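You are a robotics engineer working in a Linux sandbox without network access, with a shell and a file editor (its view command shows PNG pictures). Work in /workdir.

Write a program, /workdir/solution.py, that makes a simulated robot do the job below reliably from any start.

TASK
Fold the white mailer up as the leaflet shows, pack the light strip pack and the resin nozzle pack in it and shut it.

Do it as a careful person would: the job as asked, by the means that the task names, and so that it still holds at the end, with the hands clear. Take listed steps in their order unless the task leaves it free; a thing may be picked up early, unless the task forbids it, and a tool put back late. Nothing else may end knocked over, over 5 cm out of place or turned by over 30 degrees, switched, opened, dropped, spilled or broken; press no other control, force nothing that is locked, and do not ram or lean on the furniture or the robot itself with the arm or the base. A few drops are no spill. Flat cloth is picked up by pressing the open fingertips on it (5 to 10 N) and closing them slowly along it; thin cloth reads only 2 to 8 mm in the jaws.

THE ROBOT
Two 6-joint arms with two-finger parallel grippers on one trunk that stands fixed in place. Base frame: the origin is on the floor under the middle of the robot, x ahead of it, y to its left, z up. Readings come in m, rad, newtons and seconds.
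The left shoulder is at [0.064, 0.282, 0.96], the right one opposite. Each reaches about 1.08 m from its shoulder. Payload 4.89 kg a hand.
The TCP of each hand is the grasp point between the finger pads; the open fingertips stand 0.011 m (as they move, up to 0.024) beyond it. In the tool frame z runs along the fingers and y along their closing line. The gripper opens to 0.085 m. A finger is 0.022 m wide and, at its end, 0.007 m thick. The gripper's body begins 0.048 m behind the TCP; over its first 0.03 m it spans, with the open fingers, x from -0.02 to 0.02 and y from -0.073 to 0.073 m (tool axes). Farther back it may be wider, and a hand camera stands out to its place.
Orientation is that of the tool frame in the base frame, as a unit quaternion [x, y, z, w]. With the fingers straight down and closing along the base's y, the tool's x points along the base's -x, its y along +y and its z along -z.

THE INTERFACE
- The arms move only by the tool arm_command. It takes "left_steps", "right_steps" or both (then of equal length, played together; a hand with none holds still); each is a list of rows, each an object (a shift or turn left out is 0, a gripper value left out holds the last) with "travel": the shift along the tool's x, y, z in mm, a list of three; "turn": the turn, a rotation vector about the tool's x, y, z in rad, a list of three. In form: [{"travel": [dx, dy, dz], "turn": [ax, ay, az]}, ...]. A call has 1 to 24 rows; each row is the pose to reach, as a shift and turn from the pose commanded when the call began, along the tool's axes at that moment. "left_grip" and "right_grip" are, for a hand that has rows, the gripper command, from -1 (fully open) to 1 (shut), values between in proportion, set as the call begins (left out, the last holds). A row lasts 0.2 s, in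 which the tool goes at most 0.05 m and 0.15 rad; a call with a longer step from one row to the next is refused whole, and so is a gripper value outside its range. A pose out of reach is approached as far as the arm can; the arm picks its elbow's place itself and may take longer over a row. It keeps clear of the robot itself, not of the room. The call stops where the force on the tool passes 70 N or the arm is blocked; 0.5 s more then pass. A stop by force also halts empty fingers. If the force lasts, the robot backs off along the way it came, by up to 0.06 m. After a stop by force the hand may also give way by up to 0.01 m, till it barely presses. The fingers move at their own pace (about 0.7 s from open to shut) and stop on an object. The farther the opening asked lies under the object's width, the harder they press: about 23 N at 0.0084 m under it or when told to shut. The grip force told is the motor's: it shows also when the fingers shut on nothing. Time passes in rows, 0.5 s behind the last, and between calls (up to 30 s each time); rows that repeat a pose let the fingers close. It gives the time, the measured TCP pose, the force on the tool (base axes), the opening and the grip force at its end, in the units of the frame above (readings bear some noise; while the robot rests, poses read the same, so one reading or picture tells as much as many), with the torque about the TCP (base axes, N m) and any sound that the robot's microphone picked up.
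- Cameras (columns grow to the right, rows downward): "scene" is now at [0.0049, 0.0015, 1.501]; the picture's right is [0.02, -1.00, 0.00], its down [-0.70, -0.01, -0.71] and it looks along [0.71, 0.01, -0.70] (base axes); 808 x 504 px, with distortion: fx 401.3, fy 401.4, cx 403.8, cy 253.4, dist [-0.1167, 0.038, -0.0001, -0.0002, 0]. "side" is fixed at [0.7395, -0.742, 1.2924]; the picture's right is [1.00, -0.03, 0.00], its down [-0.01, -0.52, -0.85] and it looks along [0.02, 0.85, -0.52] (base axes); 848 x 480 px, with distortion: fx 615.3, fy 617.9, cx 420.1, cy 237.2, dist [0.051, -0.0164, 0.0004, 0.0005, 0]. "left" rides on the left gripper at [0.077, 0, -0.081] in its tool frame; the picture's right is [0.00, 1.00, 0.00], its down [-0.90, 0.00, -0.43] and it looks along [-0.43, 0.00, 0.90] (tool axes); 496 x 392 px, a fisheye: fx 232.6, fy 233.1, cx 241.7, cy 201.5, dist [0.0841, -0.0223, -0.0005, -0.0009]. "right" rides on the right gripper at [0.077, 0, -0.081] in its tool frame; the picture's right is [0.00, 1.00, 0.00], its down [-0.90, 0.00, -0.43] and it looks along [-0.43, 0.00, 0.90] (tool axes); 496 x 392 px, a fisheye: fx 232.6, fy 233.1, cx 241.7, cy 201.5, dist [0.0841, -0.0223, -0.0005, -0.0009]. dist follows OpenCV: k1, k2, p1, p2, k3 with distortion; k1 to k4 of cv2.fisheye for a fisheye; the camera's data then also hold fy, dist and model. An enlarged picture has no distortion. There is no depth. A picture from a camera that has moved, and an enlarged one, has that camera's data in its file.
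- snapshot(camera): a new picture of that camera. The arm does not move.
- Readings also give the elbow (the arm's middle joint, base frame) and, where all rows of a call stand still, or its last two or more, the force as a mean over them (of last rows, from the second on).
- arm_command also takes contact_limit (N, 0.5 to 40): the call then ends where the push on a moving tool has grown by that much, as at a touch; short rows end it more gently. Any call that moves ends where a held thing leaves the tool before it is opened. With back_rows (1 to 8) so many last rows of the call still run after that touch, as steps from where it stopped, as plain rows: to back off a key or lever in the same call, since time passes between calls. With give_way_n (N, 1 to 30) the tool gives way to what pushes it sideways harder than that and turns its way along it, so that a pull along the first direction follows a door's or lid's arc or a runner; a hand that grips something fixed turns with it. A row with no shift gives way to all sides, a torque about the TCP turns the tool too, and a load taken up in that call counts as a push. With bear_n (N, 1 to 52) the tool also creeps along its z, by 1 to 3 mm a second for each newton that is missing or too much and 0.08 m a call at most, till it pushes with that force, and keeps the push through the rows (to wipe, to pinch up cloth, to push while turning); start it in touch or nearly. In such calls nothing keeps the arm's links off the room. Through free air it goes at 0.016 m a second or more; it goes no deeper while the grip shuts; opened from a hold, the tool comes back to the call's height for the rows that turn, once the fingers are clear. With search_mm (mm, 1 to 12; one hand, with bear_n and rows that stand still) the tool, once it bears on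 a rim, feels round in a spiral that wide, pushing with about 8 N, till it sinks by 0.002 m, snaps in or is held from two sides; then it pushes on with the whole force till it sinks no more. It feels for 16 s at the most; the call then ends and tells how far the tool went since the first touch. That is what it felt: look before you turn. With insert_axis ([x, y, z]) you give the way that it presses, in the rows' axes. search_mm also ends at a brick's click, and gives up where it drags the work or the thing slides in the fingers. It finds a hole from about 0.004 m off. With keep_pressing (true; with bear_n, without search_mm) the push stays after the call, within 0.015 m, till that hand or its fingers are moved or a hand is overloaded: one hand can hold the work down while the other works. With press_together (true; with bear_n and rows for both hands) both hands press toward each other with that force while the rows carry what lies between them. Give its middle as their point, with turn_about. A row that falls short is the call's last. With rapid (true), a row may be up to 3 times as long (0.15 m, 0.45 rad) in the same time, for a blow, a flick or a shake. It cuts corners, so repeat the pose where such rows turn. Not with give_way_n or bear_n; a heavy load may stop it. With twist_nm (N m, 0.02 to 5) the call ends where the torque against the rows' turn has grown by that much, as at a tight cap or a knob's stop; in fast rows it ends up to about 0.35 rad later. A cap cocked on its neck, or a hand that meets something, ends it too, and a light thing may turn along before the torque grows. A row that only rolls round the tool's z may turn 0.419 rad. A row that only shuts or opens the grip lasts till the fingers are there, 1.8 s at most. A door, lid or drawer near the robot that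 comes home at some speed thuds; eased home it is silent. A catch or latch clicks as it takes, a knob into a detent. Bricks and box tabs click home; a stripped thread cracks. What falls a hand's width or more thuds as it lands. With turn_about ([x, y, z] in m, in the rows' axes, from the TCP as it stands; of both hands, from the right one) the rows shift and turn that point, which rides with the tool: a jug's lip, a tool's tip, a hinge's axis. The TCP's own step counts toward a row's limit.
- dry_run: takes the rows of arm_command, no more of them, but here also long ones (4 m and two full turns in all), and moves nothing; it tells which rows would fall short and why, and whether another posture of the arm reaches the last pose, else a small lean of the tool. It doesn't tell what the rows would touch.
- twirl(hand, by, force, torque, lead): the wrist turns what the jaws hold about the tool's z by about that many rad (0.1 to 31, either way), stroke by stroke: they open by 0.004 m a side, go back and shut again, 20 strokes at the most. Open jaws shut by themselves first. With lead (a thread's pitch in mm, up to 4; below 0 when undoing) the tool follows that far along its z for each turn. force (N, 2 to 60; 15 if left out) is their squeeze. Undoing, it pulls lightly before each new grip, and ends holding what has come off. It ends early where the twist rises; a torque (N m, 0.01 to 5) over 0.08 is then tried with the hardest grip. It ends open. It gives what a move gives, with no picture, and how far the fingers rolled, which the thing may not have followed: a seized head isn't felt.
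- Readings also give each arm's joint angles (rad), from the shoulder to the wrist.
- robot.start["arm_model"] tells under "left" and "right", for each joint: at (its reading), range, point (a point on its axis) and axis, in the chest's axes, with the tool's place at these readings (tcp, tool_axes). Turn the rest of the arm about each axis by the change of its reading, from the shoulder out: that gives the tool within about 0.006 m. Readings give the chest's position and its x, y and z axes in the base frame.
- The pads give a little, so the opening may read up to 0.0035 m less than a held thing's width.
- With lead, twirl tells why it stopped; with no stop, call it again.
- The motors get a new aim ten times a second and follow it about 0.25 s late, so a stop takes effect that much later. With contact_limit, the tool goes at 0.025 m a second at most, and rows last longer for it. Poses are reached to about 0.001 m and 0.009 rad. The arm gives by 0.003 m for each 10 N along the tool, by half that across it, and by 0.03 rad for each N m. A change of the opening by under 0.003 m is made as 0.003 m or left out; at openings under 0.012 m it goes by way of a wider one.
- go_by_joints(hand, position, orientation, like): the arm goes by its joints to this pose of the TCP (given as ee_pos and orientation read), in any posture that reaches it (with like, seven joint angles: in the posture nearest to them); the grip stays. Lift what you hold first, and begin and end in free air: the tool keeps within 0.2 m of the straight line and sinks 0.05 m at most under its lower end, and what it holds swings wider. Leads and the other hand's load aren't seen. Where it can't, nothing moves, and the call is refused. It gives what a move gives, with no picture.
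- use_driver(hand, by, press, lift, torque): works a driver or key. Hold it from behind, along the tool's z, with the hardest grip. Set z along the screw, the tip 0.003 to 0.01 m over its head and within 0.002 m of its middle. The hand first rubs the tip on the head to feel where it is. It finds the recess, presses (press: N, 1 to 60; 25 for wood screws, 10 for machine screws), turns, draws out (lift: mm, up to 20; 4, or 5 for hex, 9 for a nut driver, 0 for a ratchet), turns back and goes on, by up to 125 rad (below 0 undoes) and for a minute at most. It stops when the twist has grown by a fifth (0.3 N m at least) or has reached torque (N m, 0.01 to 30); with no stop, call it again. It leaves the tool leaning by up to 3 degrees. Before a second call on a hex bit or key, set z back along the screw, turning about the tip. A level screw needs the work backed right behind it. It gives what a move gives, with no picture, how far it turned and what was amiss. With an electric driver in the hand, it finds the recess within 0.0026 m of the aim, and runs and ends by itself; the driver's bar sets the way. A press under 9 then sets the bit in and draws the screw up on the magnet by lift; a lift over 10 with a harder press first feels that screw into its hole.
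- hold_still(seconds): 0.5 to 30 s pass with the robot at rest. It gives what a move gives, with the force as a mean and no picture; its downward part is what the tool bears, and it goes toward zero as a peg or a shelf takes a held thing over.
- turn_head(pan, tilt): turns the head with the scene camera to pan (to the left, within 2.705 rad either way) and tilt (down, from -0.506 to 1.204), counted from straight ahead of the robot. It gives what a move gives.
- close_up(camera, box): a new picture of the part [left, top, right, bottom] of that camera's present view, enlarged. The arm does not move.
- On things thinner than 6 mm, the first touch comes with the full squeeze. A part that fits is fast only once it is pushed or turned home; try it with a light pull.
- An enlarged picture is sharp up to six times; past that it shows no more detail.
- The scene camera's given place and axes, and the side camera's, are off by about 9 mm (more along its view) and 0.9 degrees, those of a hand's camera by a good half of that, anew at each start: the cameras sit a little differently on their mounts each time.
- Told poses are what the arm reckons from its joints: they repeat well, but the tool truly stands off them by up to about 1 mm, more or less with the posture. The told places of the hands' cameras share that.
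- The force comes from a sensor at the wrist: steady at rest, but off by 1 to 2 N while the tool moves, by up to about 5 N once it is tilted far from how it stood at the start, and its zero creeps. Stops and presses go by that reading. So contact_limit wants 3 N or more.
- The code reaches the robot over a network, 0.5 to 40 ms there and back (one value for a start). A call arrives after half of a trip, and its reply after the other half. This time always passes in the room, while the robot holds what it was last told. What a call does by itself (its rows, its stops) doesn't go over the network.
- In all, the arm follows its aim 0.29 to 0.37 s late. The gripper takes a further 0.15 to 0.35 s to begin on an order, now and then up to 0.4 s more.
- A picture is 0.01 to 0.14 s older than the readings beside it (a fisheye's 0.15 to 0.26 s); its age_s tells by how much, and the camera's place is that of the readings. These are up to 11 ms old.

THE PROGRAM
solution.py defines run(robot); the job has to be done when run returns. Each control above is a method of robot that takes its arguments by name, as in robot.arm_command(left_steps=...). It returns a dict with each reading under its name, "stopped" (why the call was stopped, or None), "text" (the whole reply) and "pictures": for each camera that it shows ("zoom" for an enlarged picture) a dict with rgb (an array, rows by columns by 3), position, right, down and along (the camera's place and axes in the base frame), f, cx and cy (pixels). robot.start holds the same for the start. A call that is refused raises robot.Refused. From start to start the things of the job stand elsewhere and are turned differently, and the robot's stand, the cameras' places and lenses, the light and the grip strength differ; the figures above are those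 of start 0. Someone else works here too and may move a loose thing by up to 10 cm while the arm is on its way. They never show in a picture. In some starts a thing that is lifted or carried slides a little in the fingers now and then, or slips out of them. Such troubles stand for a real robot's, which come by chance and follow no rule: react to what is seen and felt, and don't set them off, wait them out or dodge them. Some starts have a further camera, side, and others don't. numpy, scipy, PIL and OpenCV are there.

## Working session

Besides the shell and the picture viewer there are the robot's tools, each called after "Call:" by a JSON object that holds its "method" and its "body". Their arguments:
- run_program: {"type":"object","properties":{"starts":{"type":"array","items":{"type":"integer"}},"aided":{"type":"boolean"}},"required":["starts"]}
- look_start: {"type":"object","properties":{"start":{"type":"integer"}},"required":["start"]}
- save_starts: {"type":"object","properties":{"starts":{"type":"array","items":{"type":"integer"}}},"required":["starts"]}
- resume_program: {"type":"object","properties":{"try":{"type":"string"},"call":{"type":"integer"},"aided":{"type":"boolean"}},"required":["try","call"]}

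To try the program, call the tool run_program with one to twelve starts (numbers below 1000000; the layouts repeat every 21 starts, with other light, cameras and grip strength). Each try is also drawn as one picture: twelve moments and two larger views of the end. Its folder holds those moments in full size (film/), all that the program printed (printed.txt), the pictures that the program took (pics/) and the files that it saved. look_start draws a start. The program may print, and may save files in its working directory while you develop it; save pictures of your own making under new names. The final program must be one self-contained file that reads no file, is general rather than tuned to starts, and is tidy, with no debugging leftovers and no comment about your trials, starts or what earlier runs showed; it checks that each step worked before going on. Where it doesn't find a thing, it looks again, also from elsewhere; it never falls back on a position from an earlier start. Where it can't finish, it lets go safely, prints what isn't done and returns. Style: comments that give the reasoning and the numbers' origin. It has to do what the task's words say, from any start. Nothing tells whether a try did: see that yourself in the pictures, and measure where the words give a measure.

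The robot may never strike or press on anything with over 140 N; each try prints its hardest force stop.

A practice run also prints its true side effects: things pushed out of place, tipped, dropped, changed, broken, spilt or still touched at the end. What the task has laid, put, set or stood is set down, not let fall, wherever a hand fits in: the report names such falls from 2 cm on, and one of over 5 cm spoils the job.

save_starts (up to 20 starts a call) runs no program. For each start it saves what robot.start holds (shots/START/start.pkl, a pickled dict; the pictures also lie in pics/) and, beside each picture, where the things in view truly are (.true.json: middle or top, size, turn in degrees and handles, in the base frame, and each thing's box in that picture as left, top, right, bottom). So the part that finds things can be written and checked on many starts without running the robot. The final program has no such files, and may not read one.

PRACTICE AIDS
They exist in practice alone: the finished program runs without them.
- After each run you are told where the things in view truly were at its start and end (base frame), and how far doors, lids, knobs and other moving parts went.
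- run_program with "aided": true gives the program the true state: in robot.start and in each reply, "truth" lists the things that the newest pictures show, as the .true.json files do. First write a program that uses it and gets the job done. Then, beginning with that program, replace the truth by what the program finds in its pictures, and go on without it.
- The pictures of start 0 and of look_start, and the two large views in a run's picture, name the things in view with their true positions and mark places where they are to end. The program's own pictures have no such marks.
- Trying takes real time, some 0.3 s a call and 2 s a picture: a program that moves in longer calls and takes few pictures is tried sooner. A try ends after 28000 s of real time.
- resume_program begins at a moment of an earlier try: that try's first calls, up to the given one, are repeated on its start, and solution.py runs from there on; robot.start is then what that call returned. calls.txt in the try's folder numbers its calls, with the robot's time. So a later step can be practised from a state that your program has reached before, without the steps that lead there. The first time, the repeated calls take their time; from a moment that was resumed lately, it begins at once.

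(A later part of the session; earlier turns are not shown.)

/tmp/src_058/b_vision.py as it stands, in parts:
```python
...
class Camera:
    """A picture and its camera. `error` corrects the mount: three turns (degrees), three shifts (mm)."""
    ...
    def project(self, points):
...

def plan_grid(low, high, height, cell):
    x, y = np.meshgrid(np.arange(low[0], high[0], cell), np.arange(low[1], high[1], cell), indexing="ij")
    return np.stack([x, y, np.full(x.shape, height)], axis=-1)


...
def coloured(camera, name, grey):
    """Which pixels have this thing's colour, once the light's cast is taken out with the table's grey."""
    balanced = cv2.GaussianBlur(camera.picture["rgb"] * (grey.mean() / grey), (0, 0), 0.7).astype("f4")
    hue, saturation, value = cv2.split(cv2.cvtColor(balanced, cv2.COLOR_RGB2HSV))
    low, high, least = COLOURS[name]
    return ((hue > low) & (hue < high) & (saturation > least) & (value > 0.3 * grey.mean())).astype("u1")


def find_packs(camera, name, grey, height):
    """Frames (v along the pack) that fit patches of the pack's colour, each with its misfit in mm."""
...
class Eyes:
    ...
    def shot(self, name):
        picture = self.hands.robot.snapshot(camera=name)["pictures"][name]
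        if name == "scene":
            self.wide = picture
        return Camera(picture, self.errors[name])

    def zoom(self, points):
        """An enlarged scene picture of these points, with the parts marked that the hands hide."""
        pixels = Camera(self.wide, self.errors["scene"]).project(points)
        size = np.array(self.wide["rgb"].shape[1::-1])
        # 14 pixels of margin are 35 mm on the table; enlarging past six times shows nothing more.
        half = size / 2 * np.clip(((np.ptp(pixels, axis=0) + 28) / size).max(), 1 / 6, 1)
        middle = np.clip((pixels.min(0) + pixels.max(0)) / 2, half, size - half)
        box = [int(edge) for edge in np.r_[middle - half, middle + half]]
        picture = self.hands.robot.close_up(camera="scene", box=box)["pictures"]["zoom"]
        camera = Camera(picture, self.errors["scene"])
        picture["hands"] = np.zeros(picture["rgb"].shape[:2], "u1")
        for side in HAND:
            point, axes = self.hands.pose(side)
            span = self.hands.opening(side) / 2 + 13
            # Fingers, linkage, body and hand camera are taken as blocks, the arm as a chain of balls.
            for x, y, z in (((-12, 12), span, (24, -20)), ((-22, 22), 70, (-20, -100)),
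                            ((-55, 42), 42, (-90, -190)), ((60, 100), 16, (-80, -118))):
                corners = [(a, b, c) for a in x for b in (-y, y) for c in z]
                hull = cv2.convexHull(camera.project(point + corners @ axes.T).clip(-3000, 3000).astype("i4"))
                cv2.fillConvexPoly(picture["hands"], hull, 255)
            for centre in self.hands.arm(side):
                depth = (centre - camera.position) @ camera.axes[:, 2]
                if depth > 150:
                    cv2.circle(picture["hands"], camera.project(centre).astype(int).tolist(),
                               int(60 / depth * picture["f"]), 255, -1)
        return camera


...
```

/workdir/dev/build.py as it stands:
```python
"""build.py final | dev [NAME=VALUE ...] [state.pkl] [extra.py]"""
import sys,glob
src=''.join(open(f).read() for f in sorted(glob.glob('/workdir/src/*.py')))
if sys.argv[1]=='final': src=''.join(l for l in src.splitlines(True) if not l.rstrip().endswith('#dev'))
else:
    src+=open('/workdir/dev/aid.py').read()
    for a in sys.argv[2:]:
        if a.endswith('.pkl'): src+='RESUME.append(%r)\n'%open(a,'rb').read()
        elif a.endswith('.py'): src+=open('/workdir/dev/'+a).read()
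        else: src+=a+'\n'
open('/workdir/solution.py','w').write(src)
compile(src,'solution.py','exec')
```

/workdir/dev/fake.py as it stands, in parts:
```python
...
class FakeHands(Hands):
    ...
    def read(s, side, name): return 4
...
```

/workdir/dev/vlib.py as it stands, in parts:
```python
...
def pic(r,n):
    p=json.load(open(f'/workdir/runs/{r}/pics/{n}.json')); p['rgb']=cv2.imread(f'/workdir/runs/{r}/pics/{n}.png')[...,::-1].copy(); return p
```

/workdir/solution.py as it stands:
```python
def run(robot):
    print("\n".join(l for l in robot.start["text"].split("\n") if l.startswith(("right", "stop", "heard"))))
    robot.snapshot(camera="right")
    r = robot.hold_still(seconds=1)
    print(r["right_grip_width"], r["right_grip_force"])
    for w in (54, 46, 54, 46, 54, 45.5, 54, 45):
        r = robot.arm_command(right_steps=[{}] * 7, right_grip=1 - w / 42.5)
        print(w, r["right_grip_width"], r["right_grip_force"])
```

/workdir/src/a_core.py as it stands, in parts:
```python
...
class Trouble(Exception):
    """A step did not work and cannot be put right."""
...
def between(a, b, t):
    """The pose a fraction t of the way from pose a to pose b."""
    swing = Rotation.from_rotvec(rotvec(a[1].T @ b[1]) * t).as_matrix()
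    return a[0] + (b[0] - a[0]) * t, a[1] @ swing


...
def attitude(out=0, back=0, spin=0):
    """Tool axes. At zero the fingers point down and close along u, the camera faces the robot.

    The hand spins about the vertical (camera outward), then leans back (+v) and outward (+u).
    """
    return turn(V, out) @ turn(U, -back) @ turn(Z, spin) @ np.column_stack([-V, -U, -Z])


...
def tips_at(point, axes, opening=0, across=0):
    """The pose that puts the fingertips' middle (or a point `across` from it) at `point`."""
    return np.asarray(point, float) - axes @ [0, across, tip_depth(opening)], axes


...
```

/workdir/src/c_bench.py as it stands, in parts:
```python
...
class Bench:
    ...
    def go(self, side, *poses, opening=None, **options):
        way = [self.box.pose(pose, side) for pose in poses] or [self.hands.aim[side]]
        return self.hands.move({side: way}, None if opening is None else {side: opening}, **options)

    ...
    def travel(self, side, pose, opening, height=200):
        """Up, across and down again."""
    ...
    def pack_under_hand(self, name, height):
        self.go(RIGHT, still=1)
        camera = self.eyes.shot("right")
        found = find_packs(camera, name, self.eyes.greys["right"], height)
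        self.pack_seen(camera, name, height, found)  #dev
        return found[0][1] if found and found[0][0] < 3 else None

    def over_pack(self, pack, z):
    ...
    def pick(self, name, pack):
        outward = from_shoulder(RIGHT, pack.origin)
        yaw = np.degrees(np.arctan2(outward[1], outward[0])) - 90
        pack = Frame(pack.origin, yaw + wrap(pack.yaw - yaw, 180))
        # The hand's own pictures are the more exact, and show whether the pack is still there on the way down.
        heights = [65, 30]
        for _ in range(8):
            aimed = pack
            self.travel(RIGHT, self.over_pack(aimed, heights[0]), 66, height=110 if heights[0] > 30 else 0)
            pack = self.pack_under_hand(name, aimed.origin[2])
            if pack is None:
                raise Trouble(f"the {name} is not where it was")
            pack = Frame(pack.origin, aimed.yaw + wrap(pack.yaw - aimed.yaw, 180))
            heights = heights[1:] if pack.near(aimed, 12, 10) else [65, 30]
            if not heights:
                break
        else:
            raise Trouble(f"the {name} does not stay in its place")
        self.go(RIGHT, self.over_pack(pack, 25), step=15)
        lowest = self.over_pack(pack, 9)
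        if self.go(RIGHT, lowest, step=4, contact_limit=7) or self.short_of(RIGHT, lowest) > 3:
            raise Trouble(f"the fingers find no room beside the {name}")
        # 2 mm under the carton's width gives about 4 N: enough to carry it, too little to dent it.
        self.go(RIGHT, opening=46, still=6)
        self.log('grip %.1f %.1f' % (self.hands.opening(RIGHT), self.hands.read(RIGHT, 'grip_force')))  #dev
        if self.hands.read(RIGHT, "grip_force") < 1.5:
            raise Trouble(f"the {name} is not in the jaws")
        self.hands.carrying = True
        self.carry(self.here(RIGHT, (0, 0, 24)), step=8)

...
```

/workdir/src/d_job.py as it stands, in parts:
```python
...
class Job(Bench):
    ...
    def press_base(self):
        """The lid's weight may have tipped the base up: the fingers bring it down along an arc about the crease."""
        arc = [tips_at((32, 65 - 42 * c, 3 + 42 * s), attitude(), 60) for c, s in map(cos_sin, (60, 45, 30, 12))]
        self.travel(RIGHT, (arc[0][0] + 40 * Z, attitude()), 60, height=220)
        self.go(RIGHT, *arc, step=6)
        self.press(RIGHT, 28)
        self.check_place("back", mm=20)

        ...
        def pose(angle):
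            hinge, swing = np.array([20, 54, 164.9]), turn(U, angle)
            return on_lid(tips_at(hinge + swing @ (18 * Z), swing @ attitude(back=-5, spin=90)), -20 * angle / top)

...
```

View /tmp/s.png

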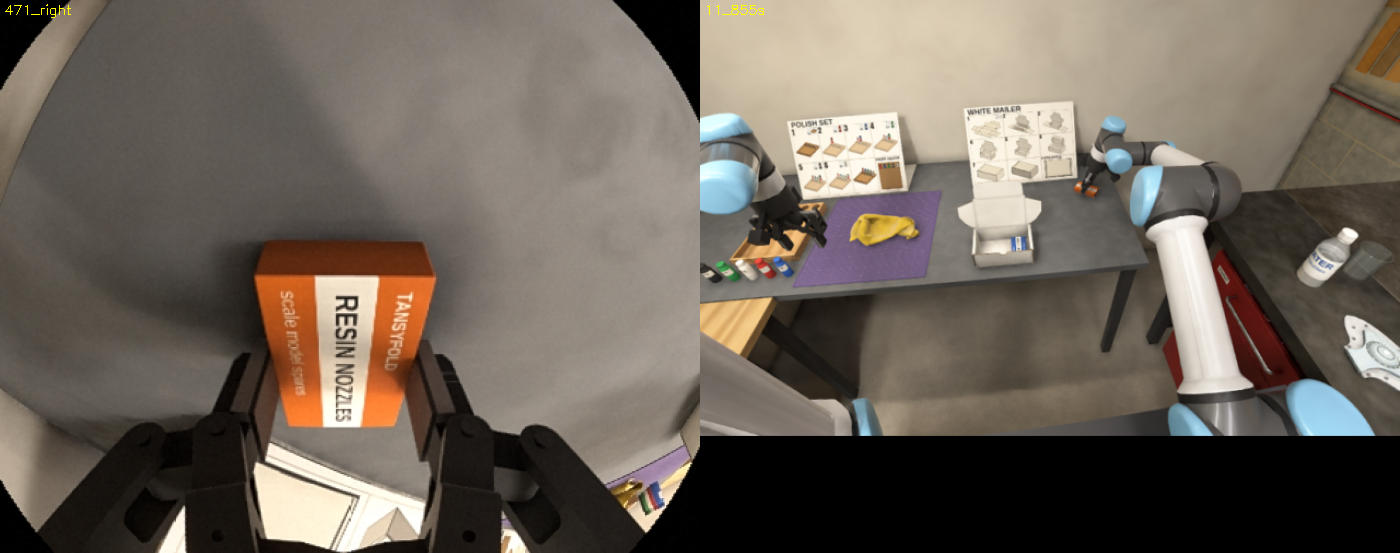

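```bash
cd /workdir; python3 - <<'EOF'
p='src/c_bench.py'; s=open(p).read()
old=s[s.index("        # 2 mm under the carton's width"):s.index("        self.hands.carrying = True")]
new='''        # Each millimetre adds 2 to 6 N. 4 N carry the carton, a full squeeze crushes it. The jaws make
        # no steps under 3 mm, so they open in between.
        for opening in range(46, 41, -1):
            self.go(RIGHT, opening=opening, still=6)
            self.log('grip %.1f %.1f' % (self.hands.opening(RIGHT), self.hands.read(RIGHT, 'grip_force')))  #dev
            if self.hands.read(RIGHT, "grip_force") > 3.8:
                break
            self.go(RIGHT, opening=52, still=4)
        else:
            raise Trouble(f"the {name} is not in the jaws")
'''
s=s.replace(old,new)
s=s.replace('''        camera = self.eyes.shot("right")
        found = find_packs(''','''        camera = self.eyes.shot("right")
        # Near the pack, the fingers shine in its colour.
        for y in (self.hands.opening(RIGHT) / 2 * k + np.array([-2, 14]) * k for k in (1, -1)):
            paint_block(camera, camera.picture["rgb"], self.hands.pose(RIGHT), (-13, 13), y, (-20, 24), (0, 0, 0))
        found = find_packs(''')
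open(p,'w').write(s)
p='src/b_vision.py'; s=open(p).read()
s=s.replace('''def plan_grid(low''','''def paint_block(camera, image, pose, x, y, z, colour):
    """Paints over what a block hides that spans these ranges of a tool's axes."""
    corners = np.array([(a, b, c) for a in x for b in y for c in z])
    hull = cv2.convexHull(camera.project(pose[0] + corners @ pose[1].T).clip(-3000, 3000).astype("i4"))
    cv2.fillConvexPoly(image, hull, colour)


def plan_grid(low''')
s=s.replace('''                corners = [(a, b, c) for a in x for b in (-y, y) for c in z]
                hull = cv2.convexHull(camera.project(point + corners @ axes.T).clip(-3000, 3000).astype("i4"))
                cv2.fillConvexPoly(picture["hands"], hull, 255)
''','''                paint_block(camera, picture["hands"], self.hands.pose(side), x, (-y, y), z, 255)
''').replace('''            point, axes = self.hands.pose(side)
            span =''','''            span =''')
s=s.replace('''        picture = self.hands.robot.snapshot(camera=name)["pictures"][name]
''','''        picture = self.hands.robot.snapshot(camera=name)["pictures"][name]
        picture["rgb"] = np.array(picture["rgb"], order="C")
''')
open(p,'w').write(s)
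p='src/d_job.py'; s=open(p).read()
s=s.replace('''        arc = [tips_at((32, 65 - 42 * c, 3 + 42 * s), attitude(), 60) for c, s in map(cos_sin, (60, 45, 30, 12))]
        self.travel(RIGHT, (arc[0][0] + 40 * Z, attitude()), 60, height=220)''','''        axes = attitude(back=4)
        arc = [tips_at((32, 65 - 42 * c, 3 + 42 * s), axes, 60) for c, s in map(cos_sin, (60, 45, 30, 12))]
        self.travel(RIGHT, (arc[0][0] + 40 * Z, axes), 60, height=220)''')
open(p,'w').write(s)
EOF
cat > /tmp/v1.py <<'EOF'
exec(open('/workdir/dev/vlib.py').read())
ims=[]
for r,n in (('063_start105','080_right'),('063_start105','083_right'),('063_start109','462_right'),('063_start109','465_right'),('063_start115','444_right'),('063_start106',None),('063_start107',None),('063_start108',None),('063_start114',None)):
    n=n or sorted(glob.glob(f'/workdir/runs/{r}/pics/*_right.png'))[-1].split('/')[-1][:-4]
    p=pic(r,n); cam=Camera(p,np.zeros(6)); grey=np.median(p['rgb'][100:200,130:190].reshape(-1,3),0)+1.0
    if '109' in r or '115' in r: grey=np.median(p['rgb'][60:200,320:420].reshape(-1,3),0)+1.0
    Mc=np.array([[0,1,0],[-.9,0,-.43],[-.43,0,.9]]).T; R=cam.axes@np.linalg.inv(Mc); pose=(cam.position-R@[77,0,-81],R)
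    for y in (33*k+np.array([-2,14])*k for k in (1,-1)): paint_block(cam,p['rgb'],pose,(-13,13),y,(-20,24),(0,0,0))
    f=find_packs(cam,'resin nozzle pack',grey,730)
    print(r,n,grey,[(round(m,1),fr.origin.round(1),round(fr.yaw)) for m,fr in f])
    m=coloured(cam,'resin nozzle pack',grey); im=p['rgb'][...,::-1].copy(); im[m>0]=(0,255,0); ims.append(im[100:,100:400])
cv2.imwrite('/tmp/s.png',np.vstack([np.hstack(ims[:5]),np.hstack(ims[5:]+[0*ims[0]])]))
EOF
python3 /tmp/v1.py
```

```text
063_start105 080_right [78. 75. 70.] [(np.float64(2.2), array([ 915.2, -216.8,  730. ]), 128)]
063_start105 083_right [66. 63. 58.] [(np.float64(2.4), array([ 916.1, -216.3,  730. ]), 126)]
063_start109 462_right [128. 120. 112.] [(np.float64(1.7), array([ 964.4, -273.6,  730. ]), 145)]
063_start109 465_right [118. 111. 103.] [(np.float64(2.0), array([ 964.6, -273.3,  730. ]), 145)]
063_start115 444_right [100.  94.  87.] [(np.float64(0.9), array([ 893.1, -331.7,  730. ]), 122)]
063_start106 079_right [80. 80. 76.] [(np.float64(0.5), array([ 944.7, -371.6,  730. ]), 41)]
063_start107 442_right [73. 75. 70.] [(np.float64(2.9), array([ 866.4, -323.9,  730. ]), 92)]
063_start108 464_right [81. 77. 73.] [(np.float64(0.7), array([ 845.8, -361.7,  730. ]), 36)]
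063_start114 105_right [97. 91. 83.] [(np.float64(1.4), array([707.9, -92.1, 730. ]), 75)]
```

View /tmp/s.png

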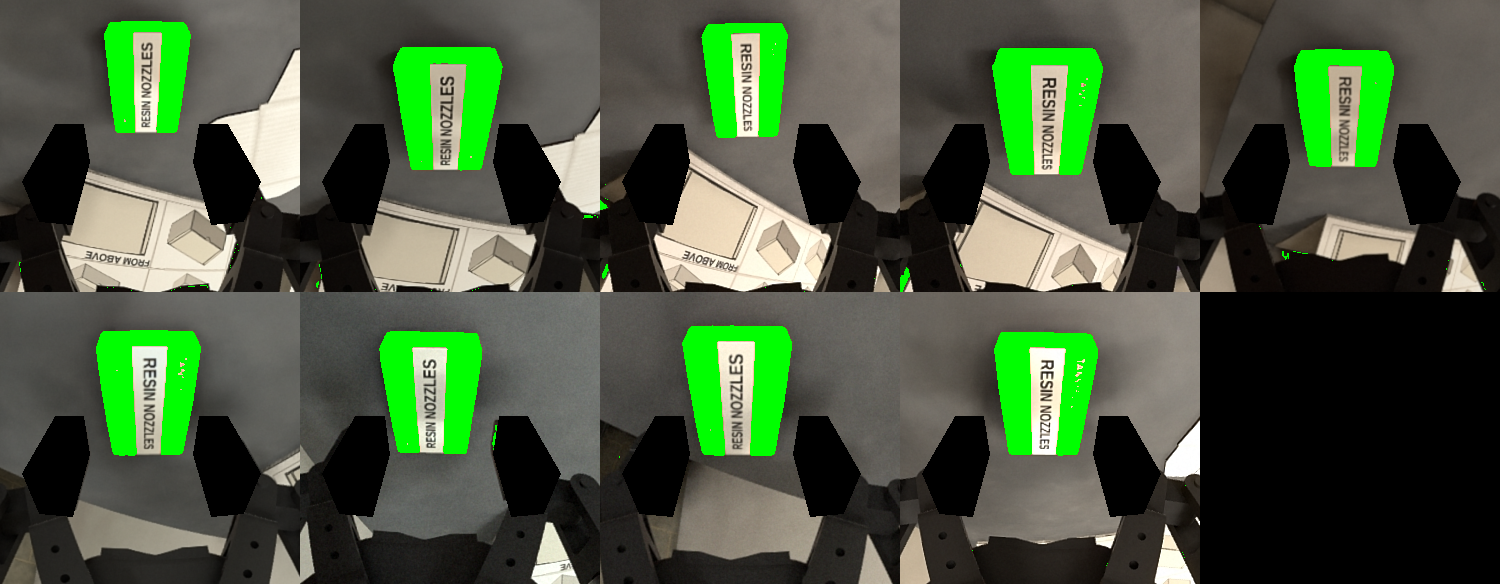

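```bash
cd /workdir; python3 - <<'EOF'
p='src/c_bench.py'; s=open(p).read()
s=s.replace('''        for y in (self.hands.opening(RIGHT) / 2 * k + np.array([-2, 14]) * k for k in (1, -1)):
            paint_block(camera, camera.picture["rgb"], self.hands.pose(RIGHT), (-13, 13), y, (-20, 24), (0, 0, 0))
''','''        for y in np.outer((1, -1), self.hands.opening(RIGHT) / 2 + np.array([-4, 14])):
            paint_block(camera, camera.picture["rgb"], self.hands.pose(RIGHT), (-14, 14), y, (-20, 24), (0, 0, 0))
''')
open(p,'w').write(s)
EOF
python3 dev/build.py dev MAX_TROUBLES=3
```

```text
(no output)
```

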